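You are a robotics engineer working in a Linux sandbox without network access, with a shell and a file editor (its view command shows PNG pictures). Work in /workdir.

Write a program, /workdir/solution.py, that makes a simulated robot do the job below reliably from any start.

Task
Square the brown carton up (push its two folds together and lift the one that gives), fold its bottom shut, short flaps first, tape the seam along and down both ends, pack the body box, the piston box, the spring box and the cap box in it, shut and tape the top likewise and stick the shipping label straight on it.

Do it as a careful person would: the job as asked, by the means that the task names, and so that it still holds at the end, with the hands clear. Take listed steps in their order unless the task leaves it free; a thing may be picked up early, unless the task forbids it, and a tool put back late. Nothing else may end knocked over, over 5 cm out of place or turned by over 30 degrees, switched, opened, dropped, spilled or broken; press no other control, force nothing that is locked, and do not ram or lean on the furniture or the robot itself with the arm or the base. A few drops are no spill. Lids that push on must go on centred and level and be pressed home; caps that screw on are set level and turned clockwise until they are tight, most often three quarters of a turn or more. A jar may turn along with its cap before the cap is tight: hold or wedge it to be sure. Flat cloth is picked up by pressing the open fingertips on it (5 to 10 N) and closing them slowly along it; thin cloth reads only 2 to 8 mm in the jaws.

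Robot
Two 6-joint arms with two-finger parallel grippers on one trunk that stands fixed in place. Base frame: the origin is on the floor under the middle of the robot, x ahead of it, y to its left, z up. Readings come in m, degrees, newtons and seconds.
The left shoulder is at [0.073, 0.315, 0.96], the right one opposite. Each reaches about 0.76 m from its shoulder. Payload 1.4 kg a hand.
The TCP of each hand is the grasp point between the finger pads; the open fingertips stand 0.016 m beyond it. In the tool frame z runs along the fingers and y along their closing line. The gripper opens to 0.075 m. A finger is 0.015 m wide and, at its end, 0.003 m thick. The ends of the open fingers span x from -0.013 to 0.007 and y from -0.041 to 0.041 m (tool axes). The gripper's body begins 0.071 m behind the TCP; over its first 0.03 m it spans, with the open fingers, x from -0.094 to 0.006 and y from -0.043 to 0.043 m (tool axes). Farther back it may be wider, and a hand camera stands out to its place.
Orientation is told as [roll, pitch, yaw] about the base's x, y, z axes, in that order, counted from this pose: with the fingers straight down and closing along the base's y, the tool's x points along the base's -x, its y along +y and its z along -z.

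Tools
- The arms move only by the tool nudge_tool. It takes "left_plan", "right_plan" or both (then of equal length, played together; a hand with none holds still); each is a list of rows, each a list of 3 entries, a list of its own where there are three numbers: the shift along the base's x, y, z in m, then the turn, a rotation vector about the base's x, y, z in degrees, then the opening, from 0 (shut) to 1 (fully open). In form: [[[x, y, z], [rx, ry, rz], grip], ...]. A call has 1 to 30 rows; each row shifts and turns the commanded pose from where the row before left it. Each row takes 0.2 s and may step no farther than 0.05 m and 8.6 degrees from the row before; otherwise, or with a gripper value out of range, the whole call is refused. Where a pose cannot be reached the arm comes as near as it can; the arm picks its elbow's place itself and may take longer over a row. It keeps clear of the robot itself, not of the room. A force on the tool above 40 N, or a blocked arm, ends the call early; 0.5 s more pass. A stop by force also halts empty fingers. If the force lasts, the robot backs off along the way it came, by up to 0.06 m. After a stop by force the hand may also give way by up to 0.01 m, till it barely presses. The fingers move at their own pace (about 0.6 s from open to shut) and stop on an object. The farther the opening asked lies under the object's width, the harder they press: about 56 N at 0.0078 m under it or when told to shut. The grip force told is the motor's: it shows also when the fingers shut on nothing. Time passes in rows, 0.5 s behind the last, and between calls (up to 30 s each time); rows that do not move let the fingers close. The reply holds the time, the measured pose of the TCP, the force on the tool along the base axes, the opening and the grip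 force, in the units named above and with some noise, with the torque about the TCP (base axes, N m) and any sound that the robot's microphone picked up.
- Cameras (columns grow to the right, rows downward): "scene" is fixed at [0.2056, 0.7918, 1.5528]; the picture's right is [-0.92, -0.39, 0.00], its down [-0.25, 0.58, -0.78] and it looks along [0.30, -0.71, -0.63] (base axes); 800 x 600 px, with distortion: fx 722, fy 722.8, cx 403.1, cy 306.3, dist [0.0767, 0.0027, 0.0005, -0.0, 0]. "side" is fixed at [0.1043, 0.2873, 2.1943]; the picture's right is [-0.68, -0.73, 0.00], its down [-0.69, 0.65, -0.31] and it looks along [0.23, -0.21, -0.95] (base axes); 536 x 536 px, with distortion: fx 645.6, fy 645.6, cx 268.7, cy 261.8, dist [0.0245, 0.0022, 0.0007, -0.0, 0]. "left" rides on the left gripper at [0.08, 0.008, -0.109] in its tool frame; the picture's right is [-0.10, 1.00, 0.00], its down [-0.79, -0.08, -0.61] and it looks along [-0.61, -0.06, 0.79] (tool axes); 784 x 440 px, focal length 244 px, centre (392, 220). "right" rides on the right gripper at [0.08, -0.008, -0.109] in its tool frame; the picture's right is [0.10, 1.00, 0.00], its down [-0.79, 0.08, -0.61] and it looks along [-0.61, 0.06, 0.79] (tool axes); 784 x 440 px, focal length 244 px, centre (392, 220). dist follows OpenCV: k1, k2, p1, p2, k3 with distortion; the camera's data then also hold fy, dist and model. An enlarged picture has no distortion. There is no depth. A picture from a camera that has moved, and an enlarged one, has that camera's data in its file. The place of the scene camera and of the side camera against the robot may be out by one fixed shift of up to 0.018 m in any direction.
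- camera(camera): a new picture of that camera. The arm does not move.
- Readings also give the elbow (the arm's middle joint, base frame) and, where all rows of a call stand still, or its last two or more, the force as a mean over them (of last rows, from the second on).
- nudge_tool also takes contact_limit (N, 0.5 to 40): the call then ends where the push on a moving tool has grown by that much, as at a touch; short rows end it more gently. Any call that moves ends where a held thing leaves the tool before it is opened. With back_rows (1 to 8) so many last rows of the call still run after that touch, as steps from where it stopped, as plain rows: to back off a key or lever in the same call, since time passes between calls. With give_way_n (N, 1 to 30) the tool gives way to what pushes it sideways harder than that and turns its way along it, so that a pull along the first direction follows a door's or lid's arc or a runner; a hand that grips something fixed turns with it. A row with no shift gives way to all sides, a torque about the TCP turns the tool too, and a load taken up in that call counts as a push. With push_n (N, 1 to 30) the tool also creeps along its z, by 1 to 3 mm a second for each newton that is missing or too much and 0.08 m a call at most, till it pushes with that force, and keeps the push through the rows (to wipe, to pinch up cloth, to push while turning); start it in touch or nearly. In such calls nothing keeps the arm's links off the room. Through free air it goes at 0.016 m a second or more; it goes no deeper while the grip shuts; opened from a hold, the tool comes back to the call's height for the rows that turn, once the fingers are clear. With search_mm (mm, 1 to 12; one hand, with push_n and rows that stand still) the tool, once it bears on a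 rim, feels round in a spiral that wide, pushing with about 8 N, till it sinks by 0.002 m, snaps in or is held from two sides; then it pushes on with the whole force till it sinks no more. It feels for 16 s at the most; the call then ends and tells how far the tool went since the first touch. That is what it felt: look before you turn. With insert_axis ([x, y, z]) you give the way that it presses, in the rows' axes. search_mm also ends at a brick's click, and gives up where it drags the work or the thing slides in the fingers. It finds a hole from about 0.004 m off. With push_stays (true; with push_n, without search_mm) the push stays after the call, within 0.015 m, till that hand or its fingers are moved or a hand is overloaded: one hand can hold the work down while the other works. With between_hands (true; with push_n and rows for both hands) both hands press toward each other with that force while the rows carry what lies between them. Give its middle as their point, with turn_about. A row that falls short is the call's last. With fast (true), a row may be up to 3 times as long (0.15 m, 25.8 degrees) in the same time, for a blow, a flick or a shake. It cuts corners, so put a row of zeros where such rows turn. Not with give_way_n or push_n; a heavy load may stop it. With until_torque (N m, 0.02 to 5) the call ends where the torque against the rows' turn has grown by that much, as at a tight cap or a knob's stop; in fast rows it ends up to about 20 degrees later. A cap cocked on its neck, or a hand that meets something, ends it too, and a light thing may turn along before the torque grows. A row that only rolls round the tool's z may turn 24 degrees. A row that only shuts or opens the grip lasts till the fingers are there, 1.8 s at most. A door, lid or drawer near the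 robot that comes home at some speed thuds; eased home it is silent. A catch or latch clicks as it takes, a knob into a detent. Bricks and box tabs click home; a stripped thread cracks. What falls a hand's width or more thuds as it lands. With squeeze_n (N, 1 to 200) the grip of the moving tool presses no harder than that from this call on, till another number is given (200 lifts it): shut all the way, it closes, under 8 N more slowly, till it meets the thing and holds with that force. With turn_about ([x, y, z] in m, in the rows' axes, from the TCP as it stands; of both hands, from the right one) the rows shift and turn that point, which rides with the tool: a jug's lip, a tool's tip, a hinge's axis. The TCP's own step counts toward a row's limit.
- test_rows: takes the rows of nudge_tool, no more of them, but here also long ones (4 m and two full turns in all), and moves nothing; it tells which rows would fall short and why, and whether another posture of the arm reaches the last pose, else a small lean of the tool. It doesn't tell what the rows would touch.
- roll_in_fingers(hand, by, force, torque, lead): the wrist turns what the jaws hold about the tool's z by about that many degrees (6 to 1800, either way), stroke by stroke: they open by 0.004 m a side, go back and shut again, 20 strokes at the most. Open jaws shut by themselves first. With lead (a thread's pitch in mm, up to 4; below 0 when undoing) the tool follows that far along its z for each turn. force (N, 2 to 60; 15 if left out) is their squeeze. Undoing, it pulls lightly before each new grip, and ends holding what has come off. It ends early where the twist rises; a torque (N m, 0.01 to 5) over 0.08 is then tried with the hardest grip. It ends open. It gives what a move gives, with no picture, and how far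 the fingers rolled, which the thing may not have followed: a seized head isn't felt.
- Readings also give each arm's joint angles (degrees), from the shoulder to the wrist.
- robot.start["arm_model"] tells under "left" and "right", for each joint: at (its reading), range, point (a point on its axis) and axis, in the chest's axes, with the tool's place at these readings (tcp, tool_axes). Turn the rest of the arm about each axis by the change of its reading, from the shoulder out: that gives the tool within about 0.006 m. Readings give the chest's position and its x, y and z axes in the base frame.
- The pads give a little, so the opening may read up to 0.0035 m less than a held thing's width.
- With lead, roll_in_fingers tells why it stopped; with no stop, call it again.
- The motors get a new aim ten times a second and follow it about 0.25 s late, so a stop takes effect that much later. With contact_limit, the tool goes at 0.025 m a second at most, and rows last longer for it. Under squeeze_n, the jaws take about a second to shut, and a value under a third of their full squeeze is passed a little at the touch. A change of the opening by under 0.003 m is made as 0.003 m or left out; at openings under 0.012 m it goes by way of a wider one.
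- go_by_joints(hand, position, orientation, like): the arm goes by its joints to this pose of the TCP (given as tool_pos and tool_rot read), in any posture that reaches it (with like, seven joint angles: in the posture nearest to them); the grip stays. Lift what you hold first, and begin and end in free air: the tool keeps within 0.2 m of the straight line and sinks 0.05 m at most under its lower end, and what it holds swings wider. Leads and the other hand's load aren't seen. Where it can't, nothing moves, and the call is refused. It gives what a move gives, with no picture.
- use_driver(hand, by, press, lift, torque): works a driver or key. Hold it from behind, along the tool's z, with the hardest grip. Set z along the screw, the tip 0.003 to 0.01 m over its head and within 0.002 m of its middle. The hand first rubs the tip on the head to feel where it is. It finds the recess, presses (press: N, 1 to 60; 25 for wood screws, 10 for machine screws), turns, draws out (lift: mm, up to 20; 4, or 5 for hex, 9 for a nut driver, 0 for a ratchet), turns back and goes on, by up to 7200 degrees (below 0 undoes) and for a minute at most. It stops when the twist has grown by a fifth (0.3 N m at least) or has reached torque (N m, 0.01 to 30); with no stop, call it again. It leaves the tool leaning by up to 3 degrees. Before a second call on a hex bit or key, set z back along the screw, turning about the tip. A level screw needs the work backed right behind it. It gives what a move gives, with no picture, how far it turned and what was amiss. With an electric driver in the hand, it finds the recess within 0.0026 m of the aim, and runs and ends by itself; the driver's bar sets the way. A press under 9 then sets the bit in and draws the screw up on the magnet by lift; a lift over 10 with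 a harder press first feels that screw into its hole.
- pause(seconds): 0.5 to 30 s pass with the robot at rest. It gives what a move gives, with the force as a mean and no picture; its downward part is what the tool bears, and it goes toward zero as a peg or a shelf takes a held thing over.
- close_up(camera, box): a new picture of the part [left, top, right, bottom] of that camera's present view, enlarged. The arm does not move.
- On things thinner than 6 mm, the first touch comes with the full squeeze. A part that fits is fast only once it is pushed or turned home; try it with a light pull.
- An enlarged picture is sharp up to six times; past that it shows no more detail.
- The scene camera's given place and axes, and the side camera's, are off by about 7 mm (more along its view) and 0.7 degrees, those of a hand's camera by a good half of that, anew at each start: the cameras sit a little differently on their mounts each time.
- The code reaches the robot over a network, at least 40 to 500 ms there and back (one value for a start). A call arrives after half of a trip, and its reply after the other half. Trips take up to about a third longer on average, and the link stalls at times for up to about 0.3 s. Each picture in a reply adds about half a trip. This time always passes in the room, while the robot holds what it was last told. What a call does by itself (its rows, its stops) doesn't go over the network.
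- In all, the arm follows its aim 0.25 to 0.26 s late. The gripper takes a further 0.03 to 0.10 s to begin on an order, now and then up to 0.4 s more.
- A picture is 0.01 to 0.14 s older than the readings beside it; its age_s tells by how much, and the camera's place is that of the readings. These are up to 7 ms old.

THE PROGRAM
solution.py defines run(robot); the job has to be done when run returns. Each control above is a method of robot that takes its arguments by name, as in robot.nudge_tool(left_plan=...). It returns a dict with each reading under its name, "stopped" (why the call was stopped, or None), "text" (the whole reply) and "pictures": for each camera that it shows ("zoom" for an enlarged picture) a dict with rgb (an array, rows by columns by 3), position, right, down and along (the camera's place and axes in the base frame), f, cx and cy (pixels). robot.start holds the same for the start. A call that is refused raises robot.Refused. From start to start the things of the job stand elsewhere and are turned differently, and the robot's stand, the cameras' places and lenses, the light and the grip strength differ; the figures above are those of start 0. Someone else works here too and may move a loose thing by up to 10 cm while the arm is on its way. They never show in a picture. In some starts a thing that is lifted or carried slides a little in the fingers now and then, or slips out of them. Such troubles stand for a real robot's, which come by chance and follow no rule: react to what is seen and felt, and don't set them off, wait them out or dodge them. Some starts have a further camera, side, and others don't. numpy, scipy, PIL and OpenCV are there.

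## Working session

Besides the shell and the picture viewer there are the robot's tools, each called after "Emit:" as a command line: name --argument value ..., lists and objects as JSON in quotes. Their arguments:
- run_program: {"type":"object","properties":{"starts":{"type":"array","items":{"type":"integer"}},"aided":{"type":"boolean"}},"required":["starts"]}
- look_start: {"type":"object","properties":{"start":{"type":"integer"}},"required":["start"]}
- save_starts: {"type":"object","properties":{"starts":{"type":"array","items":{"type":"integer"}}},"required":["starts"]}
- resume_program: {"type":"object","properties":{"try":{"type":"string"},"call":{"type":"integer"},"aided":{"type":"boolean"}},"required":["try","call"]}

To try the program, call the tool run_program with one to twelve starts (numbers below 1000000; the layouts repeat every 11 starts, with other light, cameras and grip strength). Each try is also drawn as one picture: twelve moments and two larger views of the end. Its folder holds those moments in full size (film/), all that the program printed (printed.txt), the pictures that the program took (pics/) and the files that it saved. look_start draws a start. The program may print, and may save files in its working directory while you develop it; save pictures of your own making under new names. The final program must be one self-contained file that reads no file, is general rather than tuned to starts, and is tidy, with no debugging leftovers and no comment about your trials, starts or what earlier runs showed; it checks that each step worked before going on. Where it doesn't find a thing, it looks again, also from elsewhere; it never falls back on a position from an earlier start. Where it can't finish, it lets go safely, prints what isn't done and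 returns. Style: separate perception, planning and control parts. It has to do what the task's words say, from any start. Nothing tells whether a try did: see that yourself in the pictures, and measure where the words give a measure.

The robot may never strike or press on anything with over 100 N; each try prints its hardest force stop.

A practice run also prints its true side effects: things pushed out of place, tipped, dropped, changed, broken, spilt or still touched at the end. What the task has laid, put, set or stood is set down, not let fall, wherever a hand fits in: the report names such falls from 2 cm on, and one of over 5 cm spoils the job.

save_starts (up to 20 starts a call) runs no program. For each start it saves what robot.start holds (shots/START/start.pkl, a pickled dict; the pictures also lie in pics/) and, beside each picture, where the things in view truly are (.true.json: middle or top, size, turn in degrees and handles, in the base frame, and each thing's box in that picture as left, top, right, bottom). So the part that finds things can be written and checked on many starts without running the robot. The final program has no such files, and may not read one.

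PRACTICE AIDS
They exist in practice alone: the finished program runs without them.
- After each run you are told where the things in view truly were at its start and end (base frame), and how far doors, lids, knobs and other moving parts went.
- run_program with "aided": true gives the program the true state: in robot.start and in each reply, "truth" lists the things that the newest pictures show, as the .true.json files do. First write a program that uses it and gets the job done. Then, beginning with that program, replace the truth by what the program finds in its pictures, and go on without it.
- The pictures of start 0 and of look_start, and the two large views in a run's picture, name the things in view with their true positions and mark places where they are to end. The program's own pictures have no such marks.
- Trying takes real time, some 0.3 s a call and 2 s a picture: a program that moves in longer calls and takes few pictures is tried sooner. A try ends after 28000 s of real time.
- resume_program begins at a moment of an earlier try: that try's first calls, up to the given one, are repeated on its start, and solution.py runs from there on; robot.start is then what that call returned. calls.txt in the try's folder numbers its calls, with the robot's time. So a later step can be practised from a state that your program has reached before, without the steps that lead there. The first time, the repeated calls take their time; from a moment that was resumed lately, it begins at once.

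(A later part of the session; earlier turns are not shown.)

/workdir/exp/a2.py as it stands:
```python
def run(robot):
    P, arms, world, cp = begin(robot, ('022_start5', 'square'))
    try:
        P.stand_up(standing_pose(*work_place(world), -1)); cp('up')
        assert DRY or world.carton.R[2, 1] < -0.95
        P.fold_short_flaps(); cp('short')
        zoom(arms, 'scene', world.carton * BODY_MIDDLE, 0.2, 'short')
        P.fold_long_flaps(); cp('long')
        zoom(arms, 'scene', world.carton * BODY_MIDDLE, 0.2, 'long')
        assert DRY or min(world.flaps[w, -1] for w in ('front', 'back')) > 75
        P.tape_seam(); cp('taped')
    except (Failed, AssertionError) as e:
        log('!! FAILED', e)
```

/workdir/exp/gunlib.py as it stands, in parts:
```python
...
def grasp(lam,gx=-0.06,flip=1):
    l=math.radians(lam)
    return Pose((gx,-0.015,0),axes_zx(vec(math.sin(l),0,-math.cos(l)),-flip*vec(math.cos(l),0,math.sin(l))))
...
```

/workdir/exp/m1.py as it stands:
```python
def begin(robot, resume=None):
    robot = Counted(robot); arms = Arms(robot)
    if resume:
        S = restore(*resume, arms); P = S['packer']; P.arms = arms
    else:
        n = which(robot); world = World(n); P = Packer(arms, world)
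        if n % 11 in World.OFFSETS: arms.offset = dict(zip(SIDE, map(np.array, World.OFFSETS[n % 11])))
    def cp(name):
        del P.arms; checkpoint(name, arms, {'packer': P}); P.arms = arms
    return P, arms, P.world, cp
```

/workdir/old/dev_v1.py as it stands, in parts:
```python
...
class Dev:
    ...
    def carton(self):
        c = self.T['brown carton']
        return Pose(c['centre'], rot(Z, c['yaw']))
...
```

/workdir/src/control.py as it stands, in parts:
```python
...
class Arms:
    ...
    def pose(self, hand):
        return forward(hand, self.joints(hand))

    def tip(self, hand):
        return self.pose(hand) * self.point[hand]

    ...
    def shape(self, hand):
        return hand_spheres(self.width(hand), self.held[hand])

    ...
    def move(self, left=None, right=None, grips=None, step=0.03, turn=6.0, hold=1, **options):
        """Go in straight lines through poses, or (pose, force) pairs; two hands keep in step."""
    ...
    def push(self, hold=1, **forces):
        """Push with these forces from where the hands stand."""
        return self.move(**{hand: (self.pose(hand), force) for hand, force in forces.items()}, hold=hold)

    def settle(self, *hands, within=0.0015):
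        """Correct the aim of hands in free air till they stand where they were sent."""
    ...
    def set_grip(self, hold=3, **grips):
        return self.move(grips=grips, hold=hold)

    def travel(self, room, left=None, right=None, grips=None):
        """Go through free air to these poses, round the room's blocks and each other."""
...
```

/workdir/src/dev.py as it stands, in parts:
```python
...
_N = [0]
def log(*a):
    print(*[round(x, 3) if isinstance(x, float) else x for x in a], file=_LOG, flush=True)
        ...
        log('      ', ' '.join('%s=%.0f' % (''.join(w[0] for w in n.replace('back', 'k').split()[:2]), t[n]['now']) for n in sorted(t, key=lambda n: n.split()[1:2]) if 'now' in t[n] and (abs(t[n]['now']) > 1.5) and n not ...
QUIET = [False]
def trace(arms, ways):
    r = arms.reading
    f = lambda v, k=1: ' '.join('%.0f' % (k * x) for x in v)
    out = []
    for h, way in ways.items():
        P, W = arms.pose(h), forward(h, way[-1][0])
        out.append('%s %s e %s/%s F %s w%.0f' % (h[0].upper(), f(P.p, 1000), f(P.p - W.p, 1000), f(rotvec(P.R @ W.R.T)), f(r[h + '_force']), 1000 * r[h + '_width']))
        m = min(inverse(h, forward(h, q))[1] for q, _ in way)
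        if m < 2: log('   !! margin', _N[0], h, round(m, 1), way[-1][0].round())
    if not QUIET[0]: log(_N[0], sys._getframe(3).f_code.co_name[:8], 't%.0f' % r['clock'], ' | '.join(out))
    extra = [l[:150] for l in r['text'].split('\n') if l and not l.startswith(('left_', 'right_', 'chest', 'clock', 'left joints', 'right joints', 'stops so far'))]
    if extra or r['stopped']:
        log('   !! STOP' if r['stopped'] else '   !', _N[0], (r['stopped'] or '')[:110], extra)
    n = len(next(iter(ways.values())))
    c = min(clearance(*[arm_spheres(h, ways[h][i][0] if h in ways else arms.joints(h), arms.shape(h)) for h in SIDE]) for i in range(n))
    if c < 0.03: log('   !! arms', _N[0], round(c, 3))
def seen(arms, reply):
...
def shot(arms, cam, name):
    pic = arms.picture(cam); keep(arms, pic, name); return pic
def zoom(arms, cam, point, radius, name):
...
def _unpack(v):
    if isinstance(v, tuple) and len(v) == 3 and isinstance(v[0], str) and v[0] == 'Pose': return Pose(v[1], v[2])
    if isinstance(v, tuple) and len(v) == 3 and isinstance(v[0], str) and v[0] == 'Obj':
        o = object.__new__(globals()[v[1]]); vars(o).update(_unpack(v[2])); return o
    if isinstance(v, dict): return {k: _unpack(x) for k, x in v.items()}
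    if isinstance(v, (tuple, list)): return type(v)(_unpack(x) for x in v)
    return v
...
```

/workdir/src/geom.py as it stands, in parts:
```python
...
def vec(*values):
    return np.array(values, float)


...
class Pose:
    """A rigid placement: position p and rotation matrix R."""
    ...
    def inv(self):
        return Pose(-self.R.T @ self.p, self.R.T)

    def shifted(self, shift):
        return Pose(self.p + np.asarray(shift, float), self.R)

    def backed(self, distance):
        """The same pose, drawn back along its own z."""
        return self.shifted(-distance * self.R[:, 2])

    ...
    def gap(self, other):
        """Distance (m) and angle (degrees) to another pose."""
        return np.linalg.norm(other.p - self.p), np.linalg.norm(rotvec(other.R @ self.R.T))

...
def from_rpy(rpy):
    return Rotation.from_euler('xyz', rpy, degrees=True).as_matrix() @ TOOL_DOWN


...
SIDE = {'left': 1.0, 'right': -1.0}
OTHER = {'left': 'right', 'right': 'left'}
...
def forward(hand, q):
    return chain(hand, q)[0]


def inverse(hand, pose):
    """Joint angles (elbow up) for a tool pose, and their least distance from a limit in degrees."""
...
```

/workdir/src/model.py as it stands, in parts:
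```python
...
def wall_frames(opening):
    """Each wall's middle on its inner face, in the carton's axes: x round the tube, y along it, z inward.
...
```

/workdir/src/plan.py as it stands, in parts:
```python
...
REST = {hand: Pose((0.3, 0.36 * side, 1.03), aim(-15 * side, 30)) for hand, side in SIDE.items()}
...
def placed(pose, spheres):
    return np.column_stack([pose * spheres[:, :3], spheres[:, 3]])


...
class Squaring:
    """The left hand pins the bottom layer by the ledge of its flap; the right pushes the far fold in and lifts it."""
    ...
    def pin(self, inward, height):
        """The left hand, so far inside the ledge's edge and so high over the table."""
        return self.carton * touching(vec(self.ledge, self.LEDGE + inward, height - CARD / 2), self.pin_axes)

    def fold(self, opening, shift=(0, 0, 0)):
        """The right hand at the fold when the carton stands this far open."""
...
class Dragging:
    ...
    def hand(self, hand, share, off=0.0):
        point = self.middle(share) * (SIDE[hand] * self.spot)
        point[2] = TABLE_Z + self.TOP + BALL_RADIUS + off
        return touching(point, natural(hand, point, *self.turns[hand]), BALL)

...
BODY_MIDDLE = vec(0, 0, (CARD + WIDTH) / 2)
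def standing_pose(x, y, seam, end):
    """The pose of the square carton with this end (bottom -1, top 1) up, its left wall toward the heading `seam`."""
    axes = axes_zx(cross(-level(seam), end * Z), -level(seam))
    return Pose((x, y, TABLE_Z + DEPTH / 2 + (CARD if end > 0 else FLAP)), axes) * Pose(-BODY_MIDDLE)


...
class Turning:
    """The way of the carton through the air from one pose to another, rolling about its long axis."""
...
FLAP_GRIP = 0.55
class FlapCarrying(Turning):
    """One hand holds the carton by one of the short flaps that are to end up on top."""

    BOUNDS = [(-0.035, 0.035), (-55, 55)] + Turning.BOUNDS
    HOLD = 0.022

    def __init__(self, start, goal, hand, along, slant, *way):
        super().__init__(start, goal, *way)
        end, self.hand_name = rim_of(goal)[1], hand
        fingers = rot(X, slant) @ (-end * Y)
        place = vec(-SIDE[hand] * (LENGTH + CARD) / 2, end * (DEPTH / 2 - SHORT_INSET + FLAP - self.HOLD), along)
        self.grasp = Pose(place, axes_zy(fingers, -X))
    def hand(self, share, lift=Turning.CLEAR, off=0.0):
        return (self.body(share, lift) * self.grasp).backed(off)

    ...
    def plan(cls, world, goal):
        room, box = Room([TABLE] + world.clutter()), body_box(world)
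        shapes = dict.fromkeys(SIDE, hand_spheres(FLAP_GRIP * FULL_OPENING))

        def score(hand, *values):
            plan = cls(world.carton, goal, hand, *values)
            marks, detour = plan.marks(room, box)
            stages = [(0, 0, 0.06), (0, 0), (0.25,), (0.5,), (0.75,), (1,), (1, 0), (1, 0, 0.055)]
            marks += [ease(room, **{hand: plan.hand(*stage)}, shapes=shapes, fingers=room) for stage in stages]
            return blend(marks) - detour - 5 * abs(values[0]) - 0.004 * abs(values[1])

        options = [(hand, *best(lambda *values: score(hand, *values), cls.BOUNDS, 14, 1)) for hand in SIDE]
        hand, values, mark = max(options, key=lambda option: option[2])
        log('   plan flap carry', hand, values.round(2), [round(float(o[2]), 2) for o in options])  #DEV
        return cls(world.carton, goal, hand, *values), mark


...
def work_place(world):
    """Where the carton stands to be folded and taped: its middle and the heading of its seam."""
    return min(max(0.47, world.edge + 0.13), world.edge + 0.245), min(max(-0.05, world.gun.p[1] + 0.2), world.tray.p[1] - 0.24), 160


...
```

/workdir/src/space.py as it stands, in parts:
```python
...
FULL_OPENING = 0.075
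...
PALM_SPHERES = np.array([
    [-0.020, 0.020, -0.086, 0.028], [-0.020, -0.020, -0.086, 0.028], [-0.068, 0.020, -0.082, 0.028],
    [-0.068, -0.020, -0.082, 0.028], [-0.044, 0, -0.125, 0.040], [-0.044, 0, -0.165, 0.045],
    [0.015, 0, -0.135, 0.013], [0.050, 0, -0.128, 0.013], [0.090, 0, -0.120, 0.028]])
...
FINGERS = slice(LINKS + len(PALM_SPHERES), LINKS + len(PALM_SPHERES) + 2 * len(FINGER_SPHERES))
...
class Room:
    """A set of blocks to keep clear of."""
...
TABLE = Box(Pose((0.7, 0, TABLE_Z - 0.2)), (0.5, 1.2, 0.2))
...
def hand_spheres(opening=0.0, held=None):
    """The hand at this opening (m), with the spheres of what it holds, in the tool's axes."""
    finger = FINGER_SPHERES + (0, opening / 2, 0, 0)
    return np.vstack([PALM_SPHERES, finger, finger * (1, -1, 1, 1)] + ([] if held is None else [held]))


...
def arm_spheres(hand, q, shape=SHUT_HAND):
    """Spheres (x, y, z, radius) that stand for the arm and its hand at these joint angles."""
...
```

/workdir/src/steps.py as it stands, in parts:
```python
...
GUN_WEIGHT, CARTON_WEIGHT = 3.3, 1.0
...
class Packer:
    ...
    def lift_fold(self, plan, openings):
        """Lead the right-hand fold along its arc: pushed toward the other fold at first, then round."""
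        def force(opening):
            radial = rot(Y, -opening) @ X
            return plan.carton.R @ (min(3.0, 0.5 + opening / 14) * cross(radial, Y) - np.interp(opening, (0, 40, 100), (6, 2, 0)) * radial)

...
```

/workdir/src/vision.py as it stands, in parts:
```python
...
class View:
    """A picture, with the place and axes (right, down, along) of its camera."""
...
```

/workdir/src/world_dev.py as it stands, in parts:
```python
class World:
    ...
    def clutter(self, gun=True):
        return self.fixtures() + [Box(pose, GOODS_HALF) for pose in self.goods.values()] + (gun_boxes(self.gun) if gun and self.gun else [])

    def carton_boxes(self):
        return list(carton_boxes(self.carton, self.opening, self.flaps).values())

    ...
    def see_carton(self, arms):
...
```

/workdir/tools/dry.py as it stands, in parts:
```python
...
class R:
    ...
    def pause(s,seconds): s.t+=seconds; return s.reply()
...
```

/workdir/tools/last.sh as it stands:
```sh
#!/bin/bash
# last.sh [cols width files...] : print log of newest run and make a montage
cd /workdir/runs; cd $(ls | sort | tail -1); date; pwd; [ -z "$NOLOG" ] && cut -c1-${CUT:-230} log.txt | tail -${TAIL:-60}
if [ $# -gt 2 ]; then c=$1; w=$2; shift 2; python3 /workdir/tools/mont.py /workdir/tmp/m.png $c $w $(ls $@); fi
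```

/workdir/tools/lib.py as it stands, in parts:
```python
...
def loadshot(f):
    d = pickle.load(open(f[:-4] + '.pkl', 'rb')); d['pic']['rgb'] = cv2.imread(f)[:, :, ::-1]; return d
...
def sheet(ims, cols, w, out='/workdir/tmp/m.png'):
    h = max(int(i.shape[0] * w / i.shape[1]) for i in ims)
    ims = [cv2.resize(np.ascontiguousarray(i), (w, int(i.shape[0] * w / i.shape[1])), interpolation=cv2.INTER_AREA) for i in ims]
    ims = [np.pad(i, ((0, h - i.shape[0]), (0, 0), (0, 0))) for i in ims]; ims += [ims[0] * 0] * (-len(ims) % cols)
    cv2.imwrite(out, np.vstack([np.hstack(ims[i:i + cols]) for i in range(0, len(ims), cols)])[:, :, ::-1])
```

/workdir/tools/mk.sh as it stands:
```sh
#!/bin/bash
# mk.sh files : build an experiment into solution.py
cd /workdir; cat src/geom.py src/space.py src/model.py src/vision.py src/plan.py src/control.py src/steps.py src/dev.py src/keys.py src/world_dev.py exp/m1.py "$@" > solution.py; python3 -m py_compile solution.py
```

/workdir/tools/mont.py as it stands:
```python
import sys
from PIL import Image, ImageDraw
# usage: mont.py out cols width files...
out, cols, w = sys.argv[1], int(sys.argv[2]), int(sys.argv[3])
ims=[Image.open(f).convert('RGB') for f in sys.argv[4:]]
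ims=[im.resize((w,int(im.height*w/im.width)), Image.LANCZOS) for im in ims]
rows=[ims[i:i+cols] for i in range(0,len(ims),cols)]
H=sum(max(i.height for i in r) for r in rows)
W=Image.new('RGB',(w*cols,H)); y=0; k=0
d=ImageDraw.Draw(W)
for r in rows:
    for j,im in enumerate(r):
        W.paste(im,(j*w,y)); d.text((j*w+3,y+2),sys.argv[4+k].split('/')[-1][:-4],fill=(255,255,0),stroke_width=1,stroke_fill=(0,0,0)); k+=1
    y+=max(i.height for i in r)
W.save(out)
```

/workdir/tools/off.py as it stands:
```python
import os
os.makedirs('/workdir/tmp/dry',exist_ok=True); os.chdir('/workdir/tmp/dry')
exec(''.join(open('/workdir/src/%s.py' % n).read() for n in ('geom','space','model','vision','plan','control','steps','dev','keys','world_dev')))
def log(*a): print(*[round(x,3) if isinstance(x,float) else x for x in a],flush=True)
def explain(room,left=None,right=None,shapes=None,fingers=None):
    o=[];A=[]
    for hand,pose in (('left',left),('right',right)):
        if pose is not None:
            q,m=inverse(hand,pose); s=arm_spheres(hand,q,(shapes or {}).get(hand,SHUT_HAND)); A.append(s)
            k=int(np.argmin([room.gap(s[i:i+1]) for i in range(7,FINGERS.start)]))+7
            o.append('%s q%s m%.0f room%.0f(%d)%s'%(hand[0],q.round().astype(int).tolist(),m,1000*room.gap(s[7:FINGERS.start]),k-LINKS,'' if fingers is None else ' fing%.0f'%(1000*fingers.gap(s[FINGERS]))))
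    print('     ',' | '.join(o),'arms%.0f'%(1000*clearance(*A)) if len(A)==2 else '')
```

```bash
cd /workdir && TAIL=120 CUT=250 tools/last.sh 3 520 'film/*0[2-7]*'; ls runs/023_start5/film
```

```text
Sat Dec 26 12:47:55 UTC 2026
/workdir/runs/023_start5
   plan flap carry left [ -0.04 -55.    -0.1    0.03   0.04  29.97] [0.3, -5.07]
62 stand_up t125 L 482 270 834 e -2 -1 -4/-0 0 -0 F -1 -0 -0 w41 | R 301 -359 1033 e 1 1 3/-0 -1 0 F 2 1 0 w75
63 stand_up t127 L 527 265 793 e 7 1 9/-0 -2 0 F -3 0 4 w41
64 settle t128 L 526 264 788 e 6 -1 5/-0 -1 -0 F -2 1 3 w41
65 settle t128 L 525 263 788 e 5 -2 4/-0 -1 -0 F -3 1 5 w41
66 settle t129 L 521 263 784 e 1 -2 0/-0 -1 -0 F -2 -0 5 w41
67 set_grip t131 L 511 263 775 e -10 -1 -9/0 2 -0 F -0 -1 1 w0
   flap grip 0.0
69 stand_up t139 L 354 4 986 e -4 1 -6/0 1 -0 F -1 0 0 w0
   carton [0.648 0.126 0.742] x [-0.48 -0.88  0.  ] y [ 0.88 -0.48 -0.  ] open 83  n 8 fit 0.0008
71 settle t140 L 359 3 993 e 2 -1 1/-0 -0 -0 F -0 -0 -0 w0
72 stand_up t142 L 355 3 953 e -2 -0 -8/1 2 -0 F 2 -1 1 w0
   carton [0.648 0.126 0.742] x [-0.48 -0.88  0.  ] y [ 0.88 -0.48 -0.  ] open 83  n 8 fit 0.0008
74 set_grip t143 L 356 4 951 e -2 0 -10/1 3 0 F -0 0 0 w41
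75 stand_up t145 L 371 49 987 e -4 -1 -10/1 2 -1 F -0 -1 -0 w41
   carton [0.648 0.126 0.742] x [-0.48 -0.88  0.  ] y [ 0.88 -0.48 -0.  ] open 83  n 8 fit 0.0008
== checkpoint up call 76
!! FAILED 
00_0s.png
01_12s.png
02_29s.png
03_43s.png
04_57s.png
05_69s.png
06_74s.png
07_87s.png
08_103s.png
09_117s.png
10_138s.png
11_145s.png
```

View /workdir/runs/023_start5/film.png

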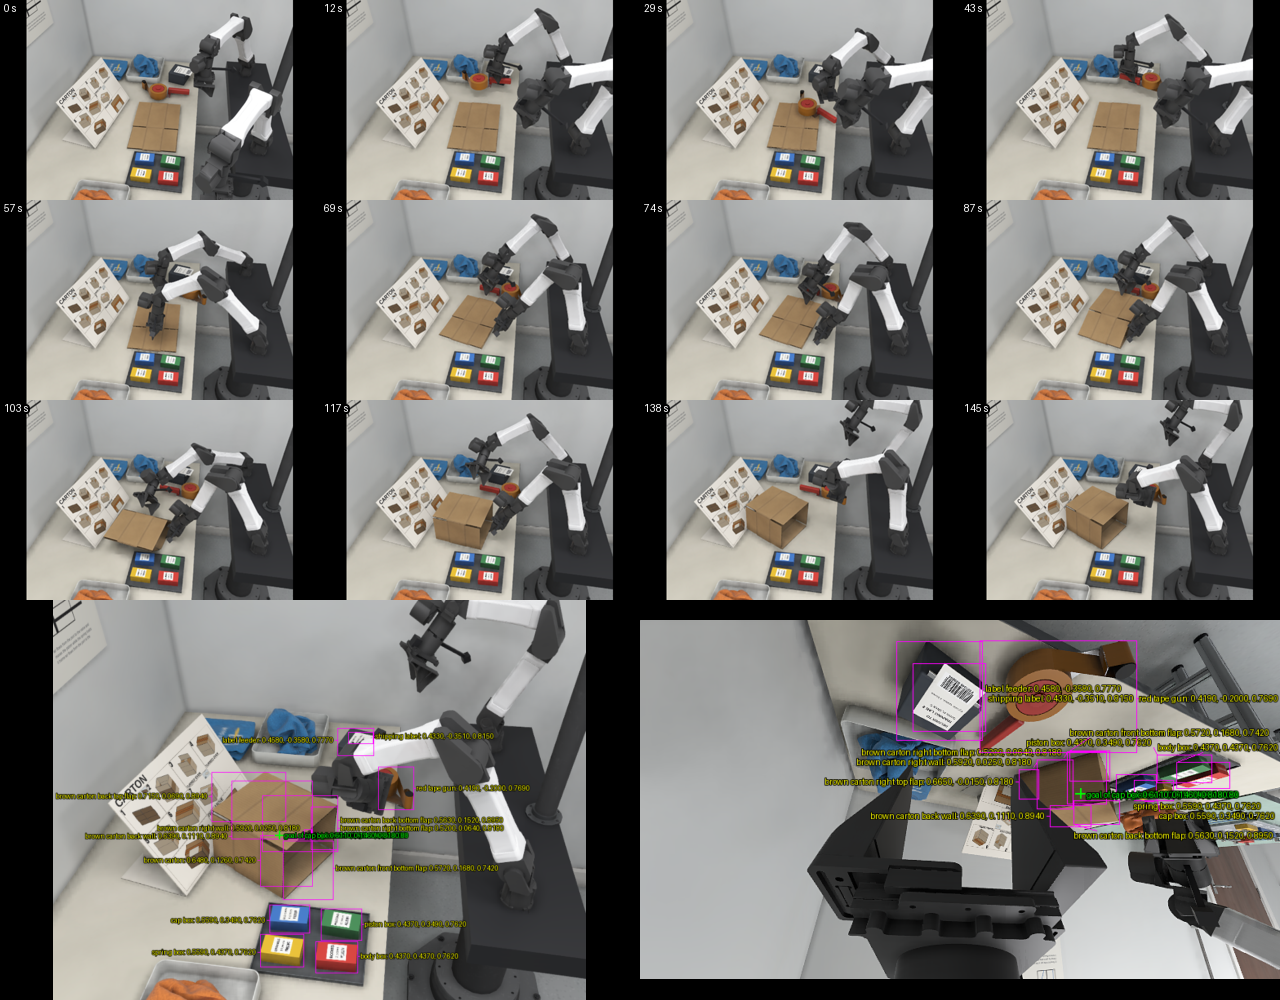

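```bash
cd /workdir && python3 - <<'E'
s=open('/workdir/src/plan.py').read()
s=s.replace('''        shapes = dict.fromkeys(SIDE, hand_spheres(FLAP_GRIP * FULL_OPENING))

        def score(hand, *values):
            plan = cls(world.carton, goal, hand, *values)
            marks, detour = plan.marks(room, box)
''','''        shape = hand_spheres(FLAP_GRIP * FULL_OPENING)
        shapes, card = dict.fromkeys(SIDE, shape), Room(carton_boxes(Pose(-BODY_MIDDLE), 90, world.flaps).values())

        def score(hand, *values):
            plan = cls(world.carton, goal, hand, *values)
            marks, detour = plan.marks(room, box)
            marks += [(card.gap(placed(plan.grasp.backed(off), shape[:len(PALM_SPHERES)])) - 0.006) / 0.012 for off in (0, 0.025)]
''')
s=s.replace("BOUNDS = [(-0.035, 0.035), (-55, 55)] + Turning.BOUNDS","BOUNDS = [(-0.03, 0.045), (-55, 55)] + Turning.BOUNDS")
s=s.replace("cls.BOUNDS, 14, 1)) for hand in SIDE]","cls.BOUNDS, 24, 1)) for hand in SIDE]")
s=s.replace("- detour - 5 * abs(values[0]) - 0.004 * abs(values[1])","- detour - 2 * abs(values[0]) - 0.002 * abs(values[1])")
open('/workdir/src/plan.py','w').write(s)
s=open('/workdir/src/dev.py').read()
s=s.replace("""    if c < 0.03: log(""","""    if WORLD:
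        room = WORLD[0].room()
        for h, way in ways.items():
            g = min(room.gap(arm_spheres(h, q, arms.shape(h))[7:FINGERS.start]) for q, _ in way[-1:] + way[::3])
            if g < 0: log('   !! body', _N[0], sys._getframe(3).f_code.co_name, h, round(g, 3))
    if c < 0.03: log(""").replace("QUIET = [False]","QUIET = [False]; WORLD = []")
open('/workdir/src/dev.py','w').write(s)
s=open('/workdir/exp/m1.py').read()
s=s.replace("    def cp(name):","    WORLD.append(P.world)\n    def cp(name):")
open('/workdir/exp/m1.py','w').write(s)
E
cat > tmp/p5.py <<'E'
exec(open('/workdir/tools/off.py').read())
import time
class A: pass
for seam in (160,170,180):
  for x,y in ((0.47,0.0),):
    a=A(); S=_unpack(pickle.load(open('/workdir/runs/022_start5/cp_square.pkl','rb')))['state']; P=S['packer']; w=P.world
    print('---',seam,x,y)
    goal=standing_pose(x,y,seam,-1)
    plan,m=FlapCarrying.plan(w,goal)
    room=Room([TABLE]+w.clutter())
    for st in [(0, 0), (0.5,), (0.75,), (1,), (1, 0, 0.055)]: explain(room,**{plan.hand_name:plan.hand(*st)})
E
python3 tmp/p5.py
```

```text
--- 160 0.47 0.0
   plan flap carry left [  0.02 -29.7   -0.09   0.01   0.03  21.38] [-0.1, -4.88]
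      l q[2, 25, 134, -39, 83, -4] m41 room28(8) 
      l q[38, 13, 88, 79, 105, 89] m9 room158(-6) 
      l q[24, 16, 85, 79, 74, 90] m9 room207(-6) 
      l q[21, 24, 82, 73, 60, 91] m15 room241(-6) 
      l q[17, 25, 77, 80, 60, 86] m8 room257(-6) 
--- 170 0.47 0.0
   plan flap carry left [  0.02 -28.43  -0.1    0.01   0.03  13.55] [-0.01, -5.27]
      l q[2, 25, 135, -41, 83, -4] m40 room27(8) 
      l q[37, 10, 91, 78, 106, 85] m10 room155(-6) 
      l q[25, 14, 87, 79, 76, 92] m9 room200(-6) 
      l q[24, 17, 91, 64, 63, 106] m12 room211(-6) 
      l q[20, 17, 88, 70, 62, 101] m17 room223(-6) 
--- 180 0.47 0.0
   plan flap carry left [  0.04 -37.04  -0.03   0.     0.02   3.61] [-0.52, -5.64]
      l q[3, 19, 125, -17, 84, -5] m50 room67(8) 
      l q[24, 27, 67, 84, 97, 67] m4 room234(-6) 
      l q[16, 26, 74, 83, 67, 83] m5 room262(-6) 
      l q[22, 9, 107, 49, 56, 116] m2 room199(-6) 
      l q[16, 7, 106, 56, 55, 110] m8 room210(2) 
```

```bash
cd /workdir && tools/mk.sh exp/a2.py && python3 tools/dry.py 5
```

```text
   !! body 85 press_flaps left -0.021
   !! body 87 press_flaps left -0.028
   !! body 87 press_flaps right -0.003
   !! body 89 fold_short_flaps left -0.027
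   !! body 100 press_flaps right -0.023
start 5 calls 96 t 109
```

Emit:
resume_program --try "022_start5" --call 61 --aided true

```text
start 5: the program ran to its end; ended at 192 s after 43 calls; force stops 0; side effects: carton left bottom is still touched; carton front bottom is still touched; picture: runs/024_start5/film.png
truly, at the start (base frame, m): brown carton middle [0.545, 0.173, 0.742], turned -88.0 degrees; body box middle [0.437, 0.437, 0.762], turned -88.0 degrees; brown carton inside top [0.503, 0.172, 0.818], turned -88.0 degrees; piston box middle [0.437, 0.349, 0.762], turned -93.0 degrees; spring box middle [0.559, 0.437, 0.762], turned -91.0 degrees; cap box middle [0.559, 0.349, 0.762], turned -87.0 degrees; shipping label middle [0.433, -0.351, 0.815], turned -106.0 degrees; brown carton back bottom flap middle [0.464, 0.021, 0.751], turned to 0.0 degrees (shut 90.0, open 0.0); brown carton right bottom flap middle [0.468, -0.009, 0.744], turned to -0.0 degrees (shut 90.0, open 0.0); brown carton front bottom flap middle [0.459, 0.171, 0.742], turned to 0.0 degrees (shut 90.0, open 0.0); brown carton left bottom flap middle [0.462, 0.201, 0.748], turned to 0.0 degrees (shut 90.0, open 0.0); brown carton back wall middle [0.55, 0.023, 0.751], turned to 178.0 degrees (shut 90.0, open 0.0); brown carton left wall middle [0.544, 0.203, 0.748], turned to 2.0 degrees (shut 90.0, open 0.0); red tape gun middle [0.538, -0.175, 0.769], turned -2.0 degrees; grey goods tray middle [0.498, 0.393, 0.745], turned -90.0 degrees; brown carton back top flap middle [0.636, 0.026, 0.751], turned to 0.0 degrees (shut 90.0, open 0.0)
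truly, at the end (base frame, m): brown carton middle [0.384, 0.006, 0.866], turned 79.0 degrees; body box middle [0.437, 0.437, 0.762], turned -88.0 degrees; brown carton inside top [0.305, 0.021, 0.901], turned 79.0 degrees; piston box middle [0.437, 0.349, 0.762], turned -93.0 degrees; spring box middle [0.559, 0.437, 0.762], turned -91.0 degrees; cap box middle [0.559, 0.349, 0.762], turned -87.0 degrees; shipping label middle [0.433, -0.351, 0.815], turned -106.0 degrees; brown carton front bottom flap middle [0.377, 0.006, 0.952], turned to -1.8 degrees (shut 90.0, open 0.0); brown carton left bottom flap middle [0.295, -0.051, 0.94], turned to -0.3 degrees (shut 90.0, open 0.0); brown carton left wall middle [0.303, -0.051, 0.858], turned to 62.2 degrees (shut 90.0, open 0.0); brown carton back wall middle [0.264, 0.101, 0.854], turned to 117.8 degrees (shut 90.0, open 0.0); brown carton back bottom flap middle [0.238, 0.104, 0.934], turned to -28.8 degrees (shut 90.0, open 0.0); brown carton right bottom flap middle [0.337, 0.158, 0.944], turned to 0.1 degrees (shut 90.0, open 0.0); brown carton right wall middle [0.345, 0.158, 0.862], turned to 62.2 degrees (shut 90.0, open 0.0); brown carton front top flap middle [0.392, 0.007, 0.78], turned to 1.4 degrees (shut 90.0, open 0.0); brown carton left top flap middle [0.312, -0.05, 0.776], turned to 2.1 degrees (shut 90.0, open 0.0)
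truly, parts that move: brown carton back bottom flap turns from 90 (shut) to 0 (open) degrees: 0 at the start, -29.1 to 2.5 on the way, -28.8 at the end; brown carton right bottom flap turns from 90 (shut) to 0 (open) degrees: -0 at the start, -0 to 11.4 on the way, 0.1 at the end; brown carton front bottom flap turns from 90 (shut) to 0 (open) degrees: 0 at the start, -13.8 to 0.3 on the way, -1.8 at the end; brown carton left bottom flap turns from 90 (shut) to 0 (open) degrees: 0 at the start, -2 to 14.5 on the way, -0.3 at the end; brown carton back wall turns from 90 (shut) to 0 (open) degrees: 178 at the start, 89.9 to 178 on the way, 117.8 at the end; brown carton left wall turns from 90 (shut) to 0 (open) degrees: 2 at the start, 2 to 90.1 on the way, 62.2 at the end; brown carton back top flap turns from 90 (shut) to 0 (open) degrees: 0 at the start, -1.8 to 1.1 on the way, 1.1 at the end; brown carton right wall turns from 90 (shut) to 0 (open) degrees: 89.6 at the start, 14 to 89.6 on the way, 62.2 at the end
```

```bash
cd /workdir && TAIL=120 CUT=250 tools/last.sh
```

```text
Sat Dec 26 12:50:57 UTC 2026
/workdir/runs/024_start5
   plan flap carry left [  0.02 -29.7   -0.09   0.01   0.03  21.38] [-0.1, -4.88]
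62 stand_up t127 L 462 273 865 e -3 -2 -3/0 1 -1 F -0 -0 0 w41 | R 300 -360 1031 e 0 -0 1/-0 -1 0 F 2 1 1 w75
63 stand_up t128 L 518 267 833 e -3 2 -3/0 1 0 F -1 0 2 w41
64 settle t129 L 521 264 834 e 0 -0 -1/-0 0 0 F -2 0 1 w41
65 set_grip t131 L 521 264 835 e 0 -0 -0/-0 -0 0 F -1 0 -1 w3
   flap grip 0.003
67 stand_up t139 L 377 48 996 e 2 -4 4/-1 -1 -0 F -0 0 -1 w3
   carton [ 0.456 -0.052  0.865] x [ 0.99 -0.16 -0.01] y [-0.    0.01 -1.  ] open 79 lb=-2 n 10 fit 0.0008
69 settle t140 L 378 50 995 e 3 -1 3/-0 -1 -0 F -1 -0 -1 w3
70 settle t140 L 377 51 994 e 2 -1 2/-0 -1 -0 F -1 -0 1 w3
71 settle t141 L 377 50 994 e 2 -1 2/-0 -0 0 F 0 0 2 w3
72 stand_up t143 L 374 45 990 e -1 -7 29/-4 -1 0 F 1 1 15 w3
   carton [ 0.453 -0.059  0.863] x [ 0.99 -0.16  0.  ] y [ 0.  0. -1.] open 79 lb=-2 ft=8 n 10 fit 0.0007
74 set_grip t145 L 373 45 988 e -2 -6 27/-4 -0 0 F -2 1 13 w41
75 stand_up t146 L 380 79 1010 e -5 -1 -4/0 1 0 F -1 0 -1 w42
   carton [ 0.454 -0.054  0.864] x [ 0.99 -0.17  0.  ] y [ 0. -0. -1.] open 74  n 10 fit 0.0006
== checkpoint up call 76
   plan short [ -0.02   0.01  53.12  20.85  -4.41  40.91  19.56  -2.87   0.01  40.34  21.12 -23.42  29.42  20.69 -36.49] -0.352
77 approach t160 L 319 59 968 e 1 0 -1/0 0 0 F 1 0 0 w0 | R 612 -9 983 e -2 -1 -4/0 1 -0 F -1 -1 -0 w0
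   !! margin 78 right -3.6 [ 25.  63.  18.  61.  65. -29.]
78 meet_fla t161 L 337 57 966 e -1 2 -4/0 0 -0 F -0 0 -0 w0 | R 588 -3 976 e 5 -3 5/0 -1 -0 F -0 -1 1 w0
   !! margin 79 right -3.6 [ 25.  63.  18.  61.  65. -29.]
79 settle t162 L 339 54 973 e 1 -1 3/-0 -0 0 F 0 -0 -1 w0 | R 583 1 962 e -0 0 -10/-0 0 -0 F 2 -0 1 w0
   !! margin 80 right -3.6 [ 25.  63.  18.  61.  65. -29.]
80 settle t162 L 338 54 971 e 1 -2 2/-0 -0 0 F 0 0 1 w0 | R 582 0 962 e -2 -0 -10/-0 1 0 F -2 -1 0 w0
   !! margin 81 right -3.6 [ 25.  63.  18.  61.  65. -29.]
81 settle t163 R 582 -1 959 e -2 -1 -12/-1 1 -0 F -1 -1 -0 w0
82 press_fl t165 L 382 43 960 e -7 -3 0/0 1 -1 F -5 2 2 w0 | R 546 6 959 e 12 -3 -3/-0 -1 -1 F 6 1 2 w0
   carton [ 0.397 -0.059  0.864] x [0.99 0.15 0.  ] y [ 0. -0. -1.] open 40 kb=-6 fb=-3 lb=6 rb=9 n 11 fit 0.0004
84 press_fl t167 L 414 22 948 e 2 -19 26/-5 -3 -2 F -8 1 10 w0 | R 538 15 943 e 27 2 19/2 -6 -2 F 3 0 10 w0
   !! body 84 press_flaps left -0.003
   !! body 84 press_flaps right -0.005
   carton [ 0.396 -0.039  0.864] x [0.96 0.28 0.  ] y [ 0.  0. -1.] open 19 kb=-10 fb=-11 lb=12 rb=11 kt=-2 n 11 fit 0.0010
86 press_fl t169 L 424 4 938 e 24 -40 61/-11 -9 -1 F -3 0 14 w0 | R 546 14 939 e 22 3 61/3 -7 -2 F -6 -5 16 w0
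   !! body 86 press_flaps left -0.01
   !! body 86 press_flaps right -0.026
   carton [ 0.402 -0.045  0.864] x [ 0.93  0.38 -0.  ] y [-0.  0. -1.] open 14 kb=-10 fb=-14 lb=14 rb=10 ft=-3 n 11 fit 0.0009
88 fold_sho t171 L 402 33 949 e -1 -10 4/-2 0 -0 F -0 -0 0 w0 | R 528 13 944 e 8 2 -3/-0 -1 -0 F -0 -2 -0 w0
   !! body 88 fold_short_flaps right -0.017
89 withdraw t172 L 396 43 958 e -6 -1 -7/0 2 -0 F -1 -0 -3 w0 | R 524 10 956 e 4 -1 -11/-1 0 -0 F 0 -1 -1 w0
   carton [ 0.389 -0.017  0.864] x [ 0.93  0.36 -0.02] y [-0.1   0.21 -0.97] open 28 kb=-12 fb=-8 lb=11 rb=5 n 11 fit 0.0012
== checkpoint short call 90
   plan long [ 0.03 51.49 31.48 -0.05 51.33 54.72 25.53 52.4  55.   25.86] 0.27
93 approach t182 L 301 99 1016 e 1 1 -1/0 -0 -0 F 1 2 -1 w45 | R 456 -65 952 e -0 -2 -3/-0 0 0 F 0 0 1 w0
94 meet_fla t183 L 308 81 1011 e 0 1 -1/0 0 0 F -0 2 -1 w45 | R 451 -48 958 e 1 -3 -2/-0 0 -0 F 2 -1 1 w0
95 settle t184 R 450 -45 961 e 0 -0 2/0 -0 0 F 0 -0 -0 w0
96 press_fl t185 L 322 39 989 e -1 0 -4/-0 0 -0 F 0 1 0 w45 | R 431 4 959 e -2 4 -2/0 -0 0 F -1 -0 0 w0
   carton [0.408 0.001 0.864] x [0.59 0.81 0.  ] y [-0.  0. -1.] open 52 kb=-29 lb=3 n 10 fit 0.0012
98 press_fl t187 L 322 34 947 e -5 8 -7/2 2 -0 F -1 1 6 w45 | R 419 25 911 e -3 -2 -23/-3 1 -0 F 0 0 0 w0
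   carton [0.387 0.001 0.87 ] x [0.49 0.87 0.07] y [ 0.12  0.01 -0.99] open 53 kb=-29 lb=6 ft=2 n 10 fit 0.0008
100 fold_lon t189 L 316 23 913 e -12 -1 -29/-1 5 1 F -0 0 1 w45
   !! body 100 fold_long_flaps left -0.001
101 fold_lon t191 R 422 28 932 e -1 2 -7/-1 0 0 F 2 0 -1 w0
102 withdraw t192 R 427 9 965 e -3 1 -4/-0 0 0 F 1 0 -0 w0
   carton [0.384 0.006 0.866] x [0.19 0.98 0.02] y [ 0.1  0.  -1. ] open 62 kb=-29 fb=-2 lt=2 n 10 fit 0.0012
== checkpoint long call 103
!! FAILED 
```

```bash
cd /workdir
cat > exp/a3.py <<'E'
def run(robot):
    P, arms, world, cp = begin(robot, ('022_start5', 'blank'))
    QUIET[0] = True
    plan = Squaring.plan(world)
    beside = vec(0.014, 0, 0)
    arms.travel(world.room(), plan.pin(-0.025, 0.06), plan.fold(2, beside + 0.07 * Z), grips={'left': 0, 'right': 1})
    arms.move(plan.pin(-0.012, 0.02), plan.fold(2, beside + 0.014 * Z), step=0.015)
    arms.move(plan.pin(-0.012, 0.0085), (plan.fold(2, beside), -1.5 * Z), step=0.005)
    arms.settle('left')
    arms.move(plan.pin(0.011, 0.0085), step=0.005)
    arms.push(left=plan.carton.R @ Y - 3 * Z)
    arms.push(left=plan.carton.R @ Y - 15 * Z)
    world.see_carton(arms)
    plan.carton = world.carton
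    arms.move(right=(plan.fold(2), plan.carton.R @ vec(-6, 0, -1.5)), step=0.005)
    P.lift_fold(plan, np.linspace(2, 30, 6)[1:])
    QUIET[0] = False
    def free(start):
        arms.move(right=[plan.fold(o) for o in np.linspace(start, 90, 4)[1:]] + [plan.fold(75, (0.03, 0, 0.01))], step=0.02)
        world.see_carton(arms)
    def hold(s):
        arms.reading = arms.robot.pause(seconds=s); log('   held', s, arms.force('right'), arms.tip('right')); world.see_carton(arms)
    P.lift_fold(plan, np.linspace(30, 132, 10)[1:]); hold(1); hold(3); hold(8); free(132); hold(10)
    cp('held')
    a = world.opening
    P.lift_fold(plan, np.linspace(min(a, 90) - 10, 132, 7)[1:]); hold(12); free(132); hold(10)
    arms.push(left=-1 * Z)
    arms.move(arms.pose('left').shifted(0.03 * Z).backed(0.04), plan.fold(85, (0.04, 0, 0.05)))
    world.see_carton(arms)
    cp('square')
    goal = standing_pose(*work_place(world), -1)
    plan, _ = FlapCarrying.plan(world, goal)
    hand = plan.hand_name
    arms.travel(world.room(), **{OTHER[hand]: REST[OTHER[hand]], hand: plan.hand(0, 0, 0.065)}, grips={hand: FLAP_GRIP})
    arms.move(**{hand: plan.hand(0, 0)}, step=0.015)
    arms.settle(hand, within=0.002)
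    arms.set_grip(**{hand: 0})
    def rel():
        world.see_carton(arms)
        wall = world.carton * wall_frames(world.opening)['left']
        g = wall.inv() * arms.pose(hand); log('     grip in wall', g.p, g.R[:, 2].round(2), arms.reading['left_gripper_force'])
    rel(); shot(arms, 'left', 'g0')
    arms.load[hand] = plan.grasp.inv().p, CARTON_WEIGHT
    for share in np.linspace(0, 1, 7):
        arms.move(**{hand: plan.hand(share, 0.045)}, step=0.02); rel()
        zoom(arms, 'scene', world.carton * BODY_MIDDLE + 0.03 * Z, 0.22, 'z%03d' % _N[0])
    hold(5); rel()
    cp('hanging')
E
tools/mk.sh exp/a3.py && python3 tools/dry.py 5
```

```text
   !! body 43 lift_fold right -0.027
   !! body 50 free right -0.012
   !! body 54 lift_fold right -0.027
   !! body 57 free right -0.012
   !! body 61 push left -0.01
start 5 calls 66 t 108
```

Emit:
resume_program --try "022_start5" --call 30 --aided true

```text
start 5: the program ran to its end; ended at 185 s after 64 calls; force stops 0; side effects: carton left bottom is still touched; picture: runs/025_start5/film.png
truly, at the start (base frame, m): brown carton middle [0.545, 0.173, 0.742], turned -88.0 degrees; body box middle [0.437, 0.437, 0.762], turned -88.0 degrees; brown carton inside top [0.503, 0.172, 0.818], turned -88.0 degrees; piston box middle [0.437, 0.349, 0.762], turned -93.0 degrees; spring box middle [0.559, 0.437, 0.762], turned -91.0 degrees; cap box middle [0.559, 0.349, 0.762], turned -87.0 degrees; shipping label middle [0.433, -0.351, 0.815], turned -106.0 degrees; brown carton back bottom flap middle [0.464, 0.021, 0.751], turned to 0.0 degrees (shut 90.0, open 0.0); brown carton right bottom flap middle [0.468, -0.009, 0.744], turned to -0.0 degrees (shut 90.0, open 0.0); brown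 carton front bottom flap middle [0.459, 0.171, 0.742], turned to 0.0 degrees (shut 90.0, open 0.0); brown carton left bottom flap middle [0.462, 0.201, 0.748], turned to 0.0 degrees (shut 90.0, open 0.0); brown carton back wall middle [0.55, 0.023, 0.751], turned to 178.0 degrees (shut 90.0, open 0.0); brown carton left wall middle [0.544, 0.203, 0.748], turned to 2.0 degrees (shut 90.0, open 0.0); red tape gun middle [0.538, -0.175, 0.769], turned -2.0 degrees; grey goods tray middle [0.498, 0.393, 0.745], turned -90.0 degrees; brown carton back top flap middle [0.636, 0.026, 0.751], turned to 0.0 degrees (shut 90.0, open 0.0)
truly, at the end (base frame, m): brown carton middle [0.444, -0.07, 0.871], turned -18.0 degrees; body box middle [0.437, 0.437, 0.762], turned -88.0 degrees; brown carton inside top [0.471, 0.002, 0.914], turned -18.0 degrees; piston box middle [0.437, 0.349, 0.762], turned -93.0 degrees; spring box middle [0.559, 0.437, 0.762], turned -91.0 degrees; cap box middle [0.559, 0.349, 0.762], turned -87.0 degrees; shipping label middle [0.433, -0.351, 0.815], turned -106.0 degrees; brown carton left bottom flap middle [0.372, 0.035, 0.962], turned to -4.6 degrees (shut 90.0, open 0.0); brown carton left wall middle [0.37, 0.036, 0.879], turned to 88.0 degrees (shut 90.0, open 0.0); brown carton back bottom flap middle [0.503, 0.072, 0.958], turned to 0.7 degrees (shut 90.0, open 0.0); brown carton front bottom flap middle [0.45, -0.072, 0.957], turned to 0.3 degrees (shut 90.0, open 0.0); brown carton back wall middle [0.497, 0.074, 0.871], turned to 92.0 degrees (shut 90.0, open 0.0); brown carton left top flap middle [0.364, 0.038, 0.797], turned to -0.0 degrees (shut 90.0, open 0.0); brown carton right bottom flap middle [0.578, -0.034, 0.946],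 turned to 0.0 degrees (shut 90.0, open 0.0); brown carton back top flap middle [0.491, 0.077, 0.785], turned to 0.0 degrees (shut 90.0, open 0.0); brown carton right wall middle [0.572, -0.031, 0.863], turned to 88.0 degrees (shut 90.0, open 0.0)
truly, parts that move: brown carton back bottom flap turns from 90 (shut) to 0 (open) degrees: 0 at the start, 0 to 0.9 on the way, 0.7 at the end; brown carton right bottom flap turns from 90 (shut) to 0 (open) degrees: -0 at the start, -0 to -0 on the way, 0 at the end; brown carton front bottom flap turns from 90 (shut) to 0 (open) degrees: 0 at the start, -0.1 to 0.3 on the way, 0.3 at the end; brown carton left bottom flap turns from 90 (shut) to 0 (open) degrees: 0 at the start, -4.6 to 0.6 on the way, -4.6 at the end; brown carton back wall turns from 90 (shut) to 0 (open) degrees: 178 at the start, 48 to 178 on the way, 92 at the end; brown carton left wall turns from 90 (shut) to 0 (open) degrees: 2 at the start, 2 to 130.7 on the way, 88 at the end; brown carton back top flap turns from 90 (shut) to 0 (open) degrees: 0 at the start, 0 to 0 on the way, 0 at the end; brown carton front top flap turns from 90 (shut) to 0 (open) degrees: 0 at the start, 0 to 0 on the way, 0 at the end
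```

```bash
cd /workdir && TAIL=120 CUT=200 tools/last.sh 4 400 'z*.png' g0.png
```

```text
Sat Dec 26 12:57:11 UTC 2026
/workdir/runs/025_start5
   plan square [ -0.02   31.278   7.372  -0.015  26.54   -0.15   41.581 -29.732] 1.122
   carton [0.589 0.126 0.742] x [-0.29 -0.96  0.  ] y [ 0.96 -0.29 -0.  ] open 2  n 8 fit 0.0008
43 lift_fol t89 R 583 98 869 e -1 2 -1/-0 -0 0 F -2 -1 1 w75
   held 1 [-2.  -2.1  1.4] [0.587 0.112 0.862]
   carton [0.59  0.129 0.742] x [-0.27 -0.96  0.  ] y [ 0.96 -0.27 -0.  ] open 131  n 10 fit 0.0009
   held 3 [-0.9 -1.   1.9] [0.587 0.112 0.862]
   carton [0.59  0.129 0.742] x [-0.27 -0.96  0.  ] y [ 0.96 -0.27  0.  ] open 131  n 10 fit 0.0008
   held 8 [-1.6 -1.2  0.9] [0.588 0.113 0.862]
   carton [0.59  0.129 0.741] x [-0.28 -0.96  0.  ] y [ 0.96 -0.28 -0.  ] open 131  n 10 fit 0.0009
50 free t106 R 540 -39 912 e -0 -2 -2/-0 -0 0 F 1 0 -0 w75
   carton [0.59  0.129 0.742] x [-0.27 -0.96 -0.  ] y [ 0.96 -0.27 -0.  ] open 86  n 10 fit 0.0008
   held 10 [ 0.8  0.  -0.3] [ 0.544 -0.028  0.902]
   carton [0.59  0.129 0.742] x [-0.27 -0.96 -0.  ] y [ 0.96 -0.27 -0.  ] open 86  n 10 fit 0.0008
== checkpoint held call 53
54 lift_fol t121 R 582 98 865 e -3 1 -6/-0 1 0 F -2 -1 1 w75
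   !! body 54 lift_fold right -0.027
   held 12 [-1.6 -1.1  1.7] [0.586 0.112 0.857]
   carton [0.59  0.129 0.742] x [-0.27 -0.96 -0.  ] y [ 0.96 -0.27 -0.  ] open 132  n 10 fit 0.0009
57 free t136 R 540 -38 911 e 0 -1 -4/-0 -0 0 F 2 1 -1 w75
   carton [0.59  0.129 0.742] x [-0.27 -0.96 -0.  ] y [ 0.96 -0.27 -0.  ] open 88  n 10 fit 0.0008
   held 10 [ 1.6  1.1 -0.6] [ 0.545 -0.028  0.9  ]
   carton [0.59  0.129 0.742] x [-0.27 -0.96 -0.  ] y [ 0.96 -0.27 -0.  ] open 88  n 10 fit 0.0008
61 push t149 L 470 182 758 e 4 0 4/0 -1 0 F -2 -0 7 w0
62 run t151 L 453 195 824 e 2 2 2/0 -0 0 F 1 -0 -1 w0 | R 545 -27 957 e -1 -1 -1/-0 0 0 F -1 -0 -0 w75
   carton [0.59  0.129 0.742] x [-0.27 -0.96 -0.  ] y [ 0.96 -0.27 -0.  ] open 88  n 10 fit 0.0006
== checkpoint square call 63
   plan flap carry left [  0.02 -29.28  -0.09  -0.     0.03  20.88] [-0.11, -4.67]
64 run t159 L 469 273 864 e -2 -1 -3/0 1 -0 F -1 -1 0 w41 | R 301 -360 1033 e 1 -0 3/-0 -1 -0 F 1 -0 1 w75
65 run t161 L 521 259 832 e -4 0 -4/0 1 0 F -0 0 0 w41
66 settle t162 L 527 258 835 e 1 -1 -0/-0 -0 -0 F -0 0 0 w41
67 set_grip t164 L 528 257 837 e 2 -1 2/-0 -1 -0 F -1 -0 0 w3
   carton [0.616 0.123 0.742] x [-0.29 -0.96 -0.  ] y [ 0.96 -0.29  0.  ] open 90  n 9 fit 0.0007
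     grip in wall [-0.018 -0.124  0.002] [ 0.48  0.88 -0.01] 50.2
70 run t165 L 529 257 884 e 4 -2 4/-0 -1 -0 F -1 0 -1 w3
   carton [0.619 0.125 0.764] x [-0.28 -0.93 -0.22] y [ 0.96 -0.29  0.01] open 102  n 9 fit 0.0007
     grip in wall [-0.02  -0.123  0.002] [ 0.48  0.88 -0.01] 49.9
74 run t168 L 418 197 919 e 4 -2 4/-1 -1 -0 F 1 -1 -2 w3
   carton [0.542 0.114 0.782] x [ 0.1  -0.96 -0.27] y [ 0.98  0.14 -0.11] open 106  n 10 fit 0.0009
     grip in wall [-0.02  -0.126  0.002] [ 0.48  0.88 -0.  ] 50.0
77 run t170 L 348 132 961 e 3 -4 -0/-1 -1 0 F -1 0 -1 w3
   carton [0.464 0.079 0.806] x [ 0.45 -0.88 -0.16] y [ 0.79  0.47 -0.39] open 101  n 10 fit 0.0009
     grip in wall [-0.019 -0.128 -0.001] [0.49 0.87 0.01] 50.4
80 run t173 L 326 90 999 e 5 -3 -1/-1 -1 0 F -1 0 -0 w3
   carton [0.419 0.03  0.835] x [ 0.7  -0.71 -0.07] y [ 0.48  0.53 -0.7 ] open 96  n 10 fit 0.0006
     grip in wall [-0.019 -0.127 -0.004] [0.49 0.87 0.02] 49.4
83 run t175 L 330 75 1018 e 3 -2 -0/-0 -1 -0 F -0 1 -0 w3
   carton [ 0.403 -0.013  0.858] x [ 0.84 -0.53 -0.04] y [ 0.18  0.36 -0.91] open 93 lb=-2 n 10 fit 0.0007
     grip in wall [-0.017 -0.128 -0.006] [0.5  0.87 0.03] 49.6
86 run t177 L 351 68 1017 e 2 -2 0/-0 -1 -0 F -0 0 0 w3
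   carton [ 0.415 -0.047  0.87 ] x [ 0.9  -0.43 -0.07] y [-0.01  0.14 -0.99] open 92 lb=-5 n 10 fit 0.0009
     grip in wall [-0.016 -0.128 -0.01 ] [0.5  0.87 0.07] 49.7
89 run t178 L 376 50 1007 e 1 -2 -0/-0 -1 -0 F -2 0 -1 w3
   carton [ 0.444 -0.07   0.871] x [ 0.95 -0.31 -0.07] y [-0.07  0.03 -1.  ] open 88 lb=-5 n 10 fit 0.0008
     grip in wall [-0.017 -0.128 -0.009] [0.5  0.87 0.07] 49.8
   held 5 [ 0.5 -0.2  0.2] [ 0.308 -0.359  1.018]
   carton [ 0.444 -0.07   0.871] x [ 0.95 -0.31 -0.07] y [-0.07  0.03 -1.  ] open 88 lb=-5 n 10 fit 0.0010
   carton [ 0.444 -0.07   0.871] x [ 0.95 -0.31 -0.07] y [-0.07  0.03 -1.  ] open 88 lb=-5 n 10 fit 0.0010
     grip in wall [-0.016 -0.128 -0.009] [0.49 0.87 0.08] 49.9
== checkpoint hanging call 94
```

```bash
cd /workdir
cat > tmp/hand.py <<'E'
exec(open('/workdir/tools/lib.py').read())
ims=[]
OFF=np.array([0,0,-.35,.95,-.3,.5])
for f in ('z072','z082','z091'):
    f=sorted(glob.glob('/workdir/runs/025_start5/z*.png'))[{'z072':0,'z082':3,'z091':6}[f]]
    d=loadshot(f); v=View(d['pic']) if False else None; pic=d['pic']; st=d['state']
    P=forward('left',inverse('left',Pose(st['left_tool_pos'],from_rpy(st['left_tool_rot'])))[0]+OFF)
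    im=np.ascontiguousarray(pic['rgb']); im=(255*(im/255.)**0.55).astype(np.uint8)
    for s in hand_spheres(0.003):
        p=P*s[:3]-pic['position']; z=p@pic['along']; u,vv=pic['cx']+pic['f']*(p@pic['right'])/z,pic['cy']+pic['f']*(p@pic['down'])/z
        cv2.circle(im,(int(u),int(vv)),int(s[3]*pic['f']/z),(0,255,0),1)
    ims.append(im)
sheet(ims[:2],2,800)
E
python3 tmp/hand.py
```

```text
(no output)
```

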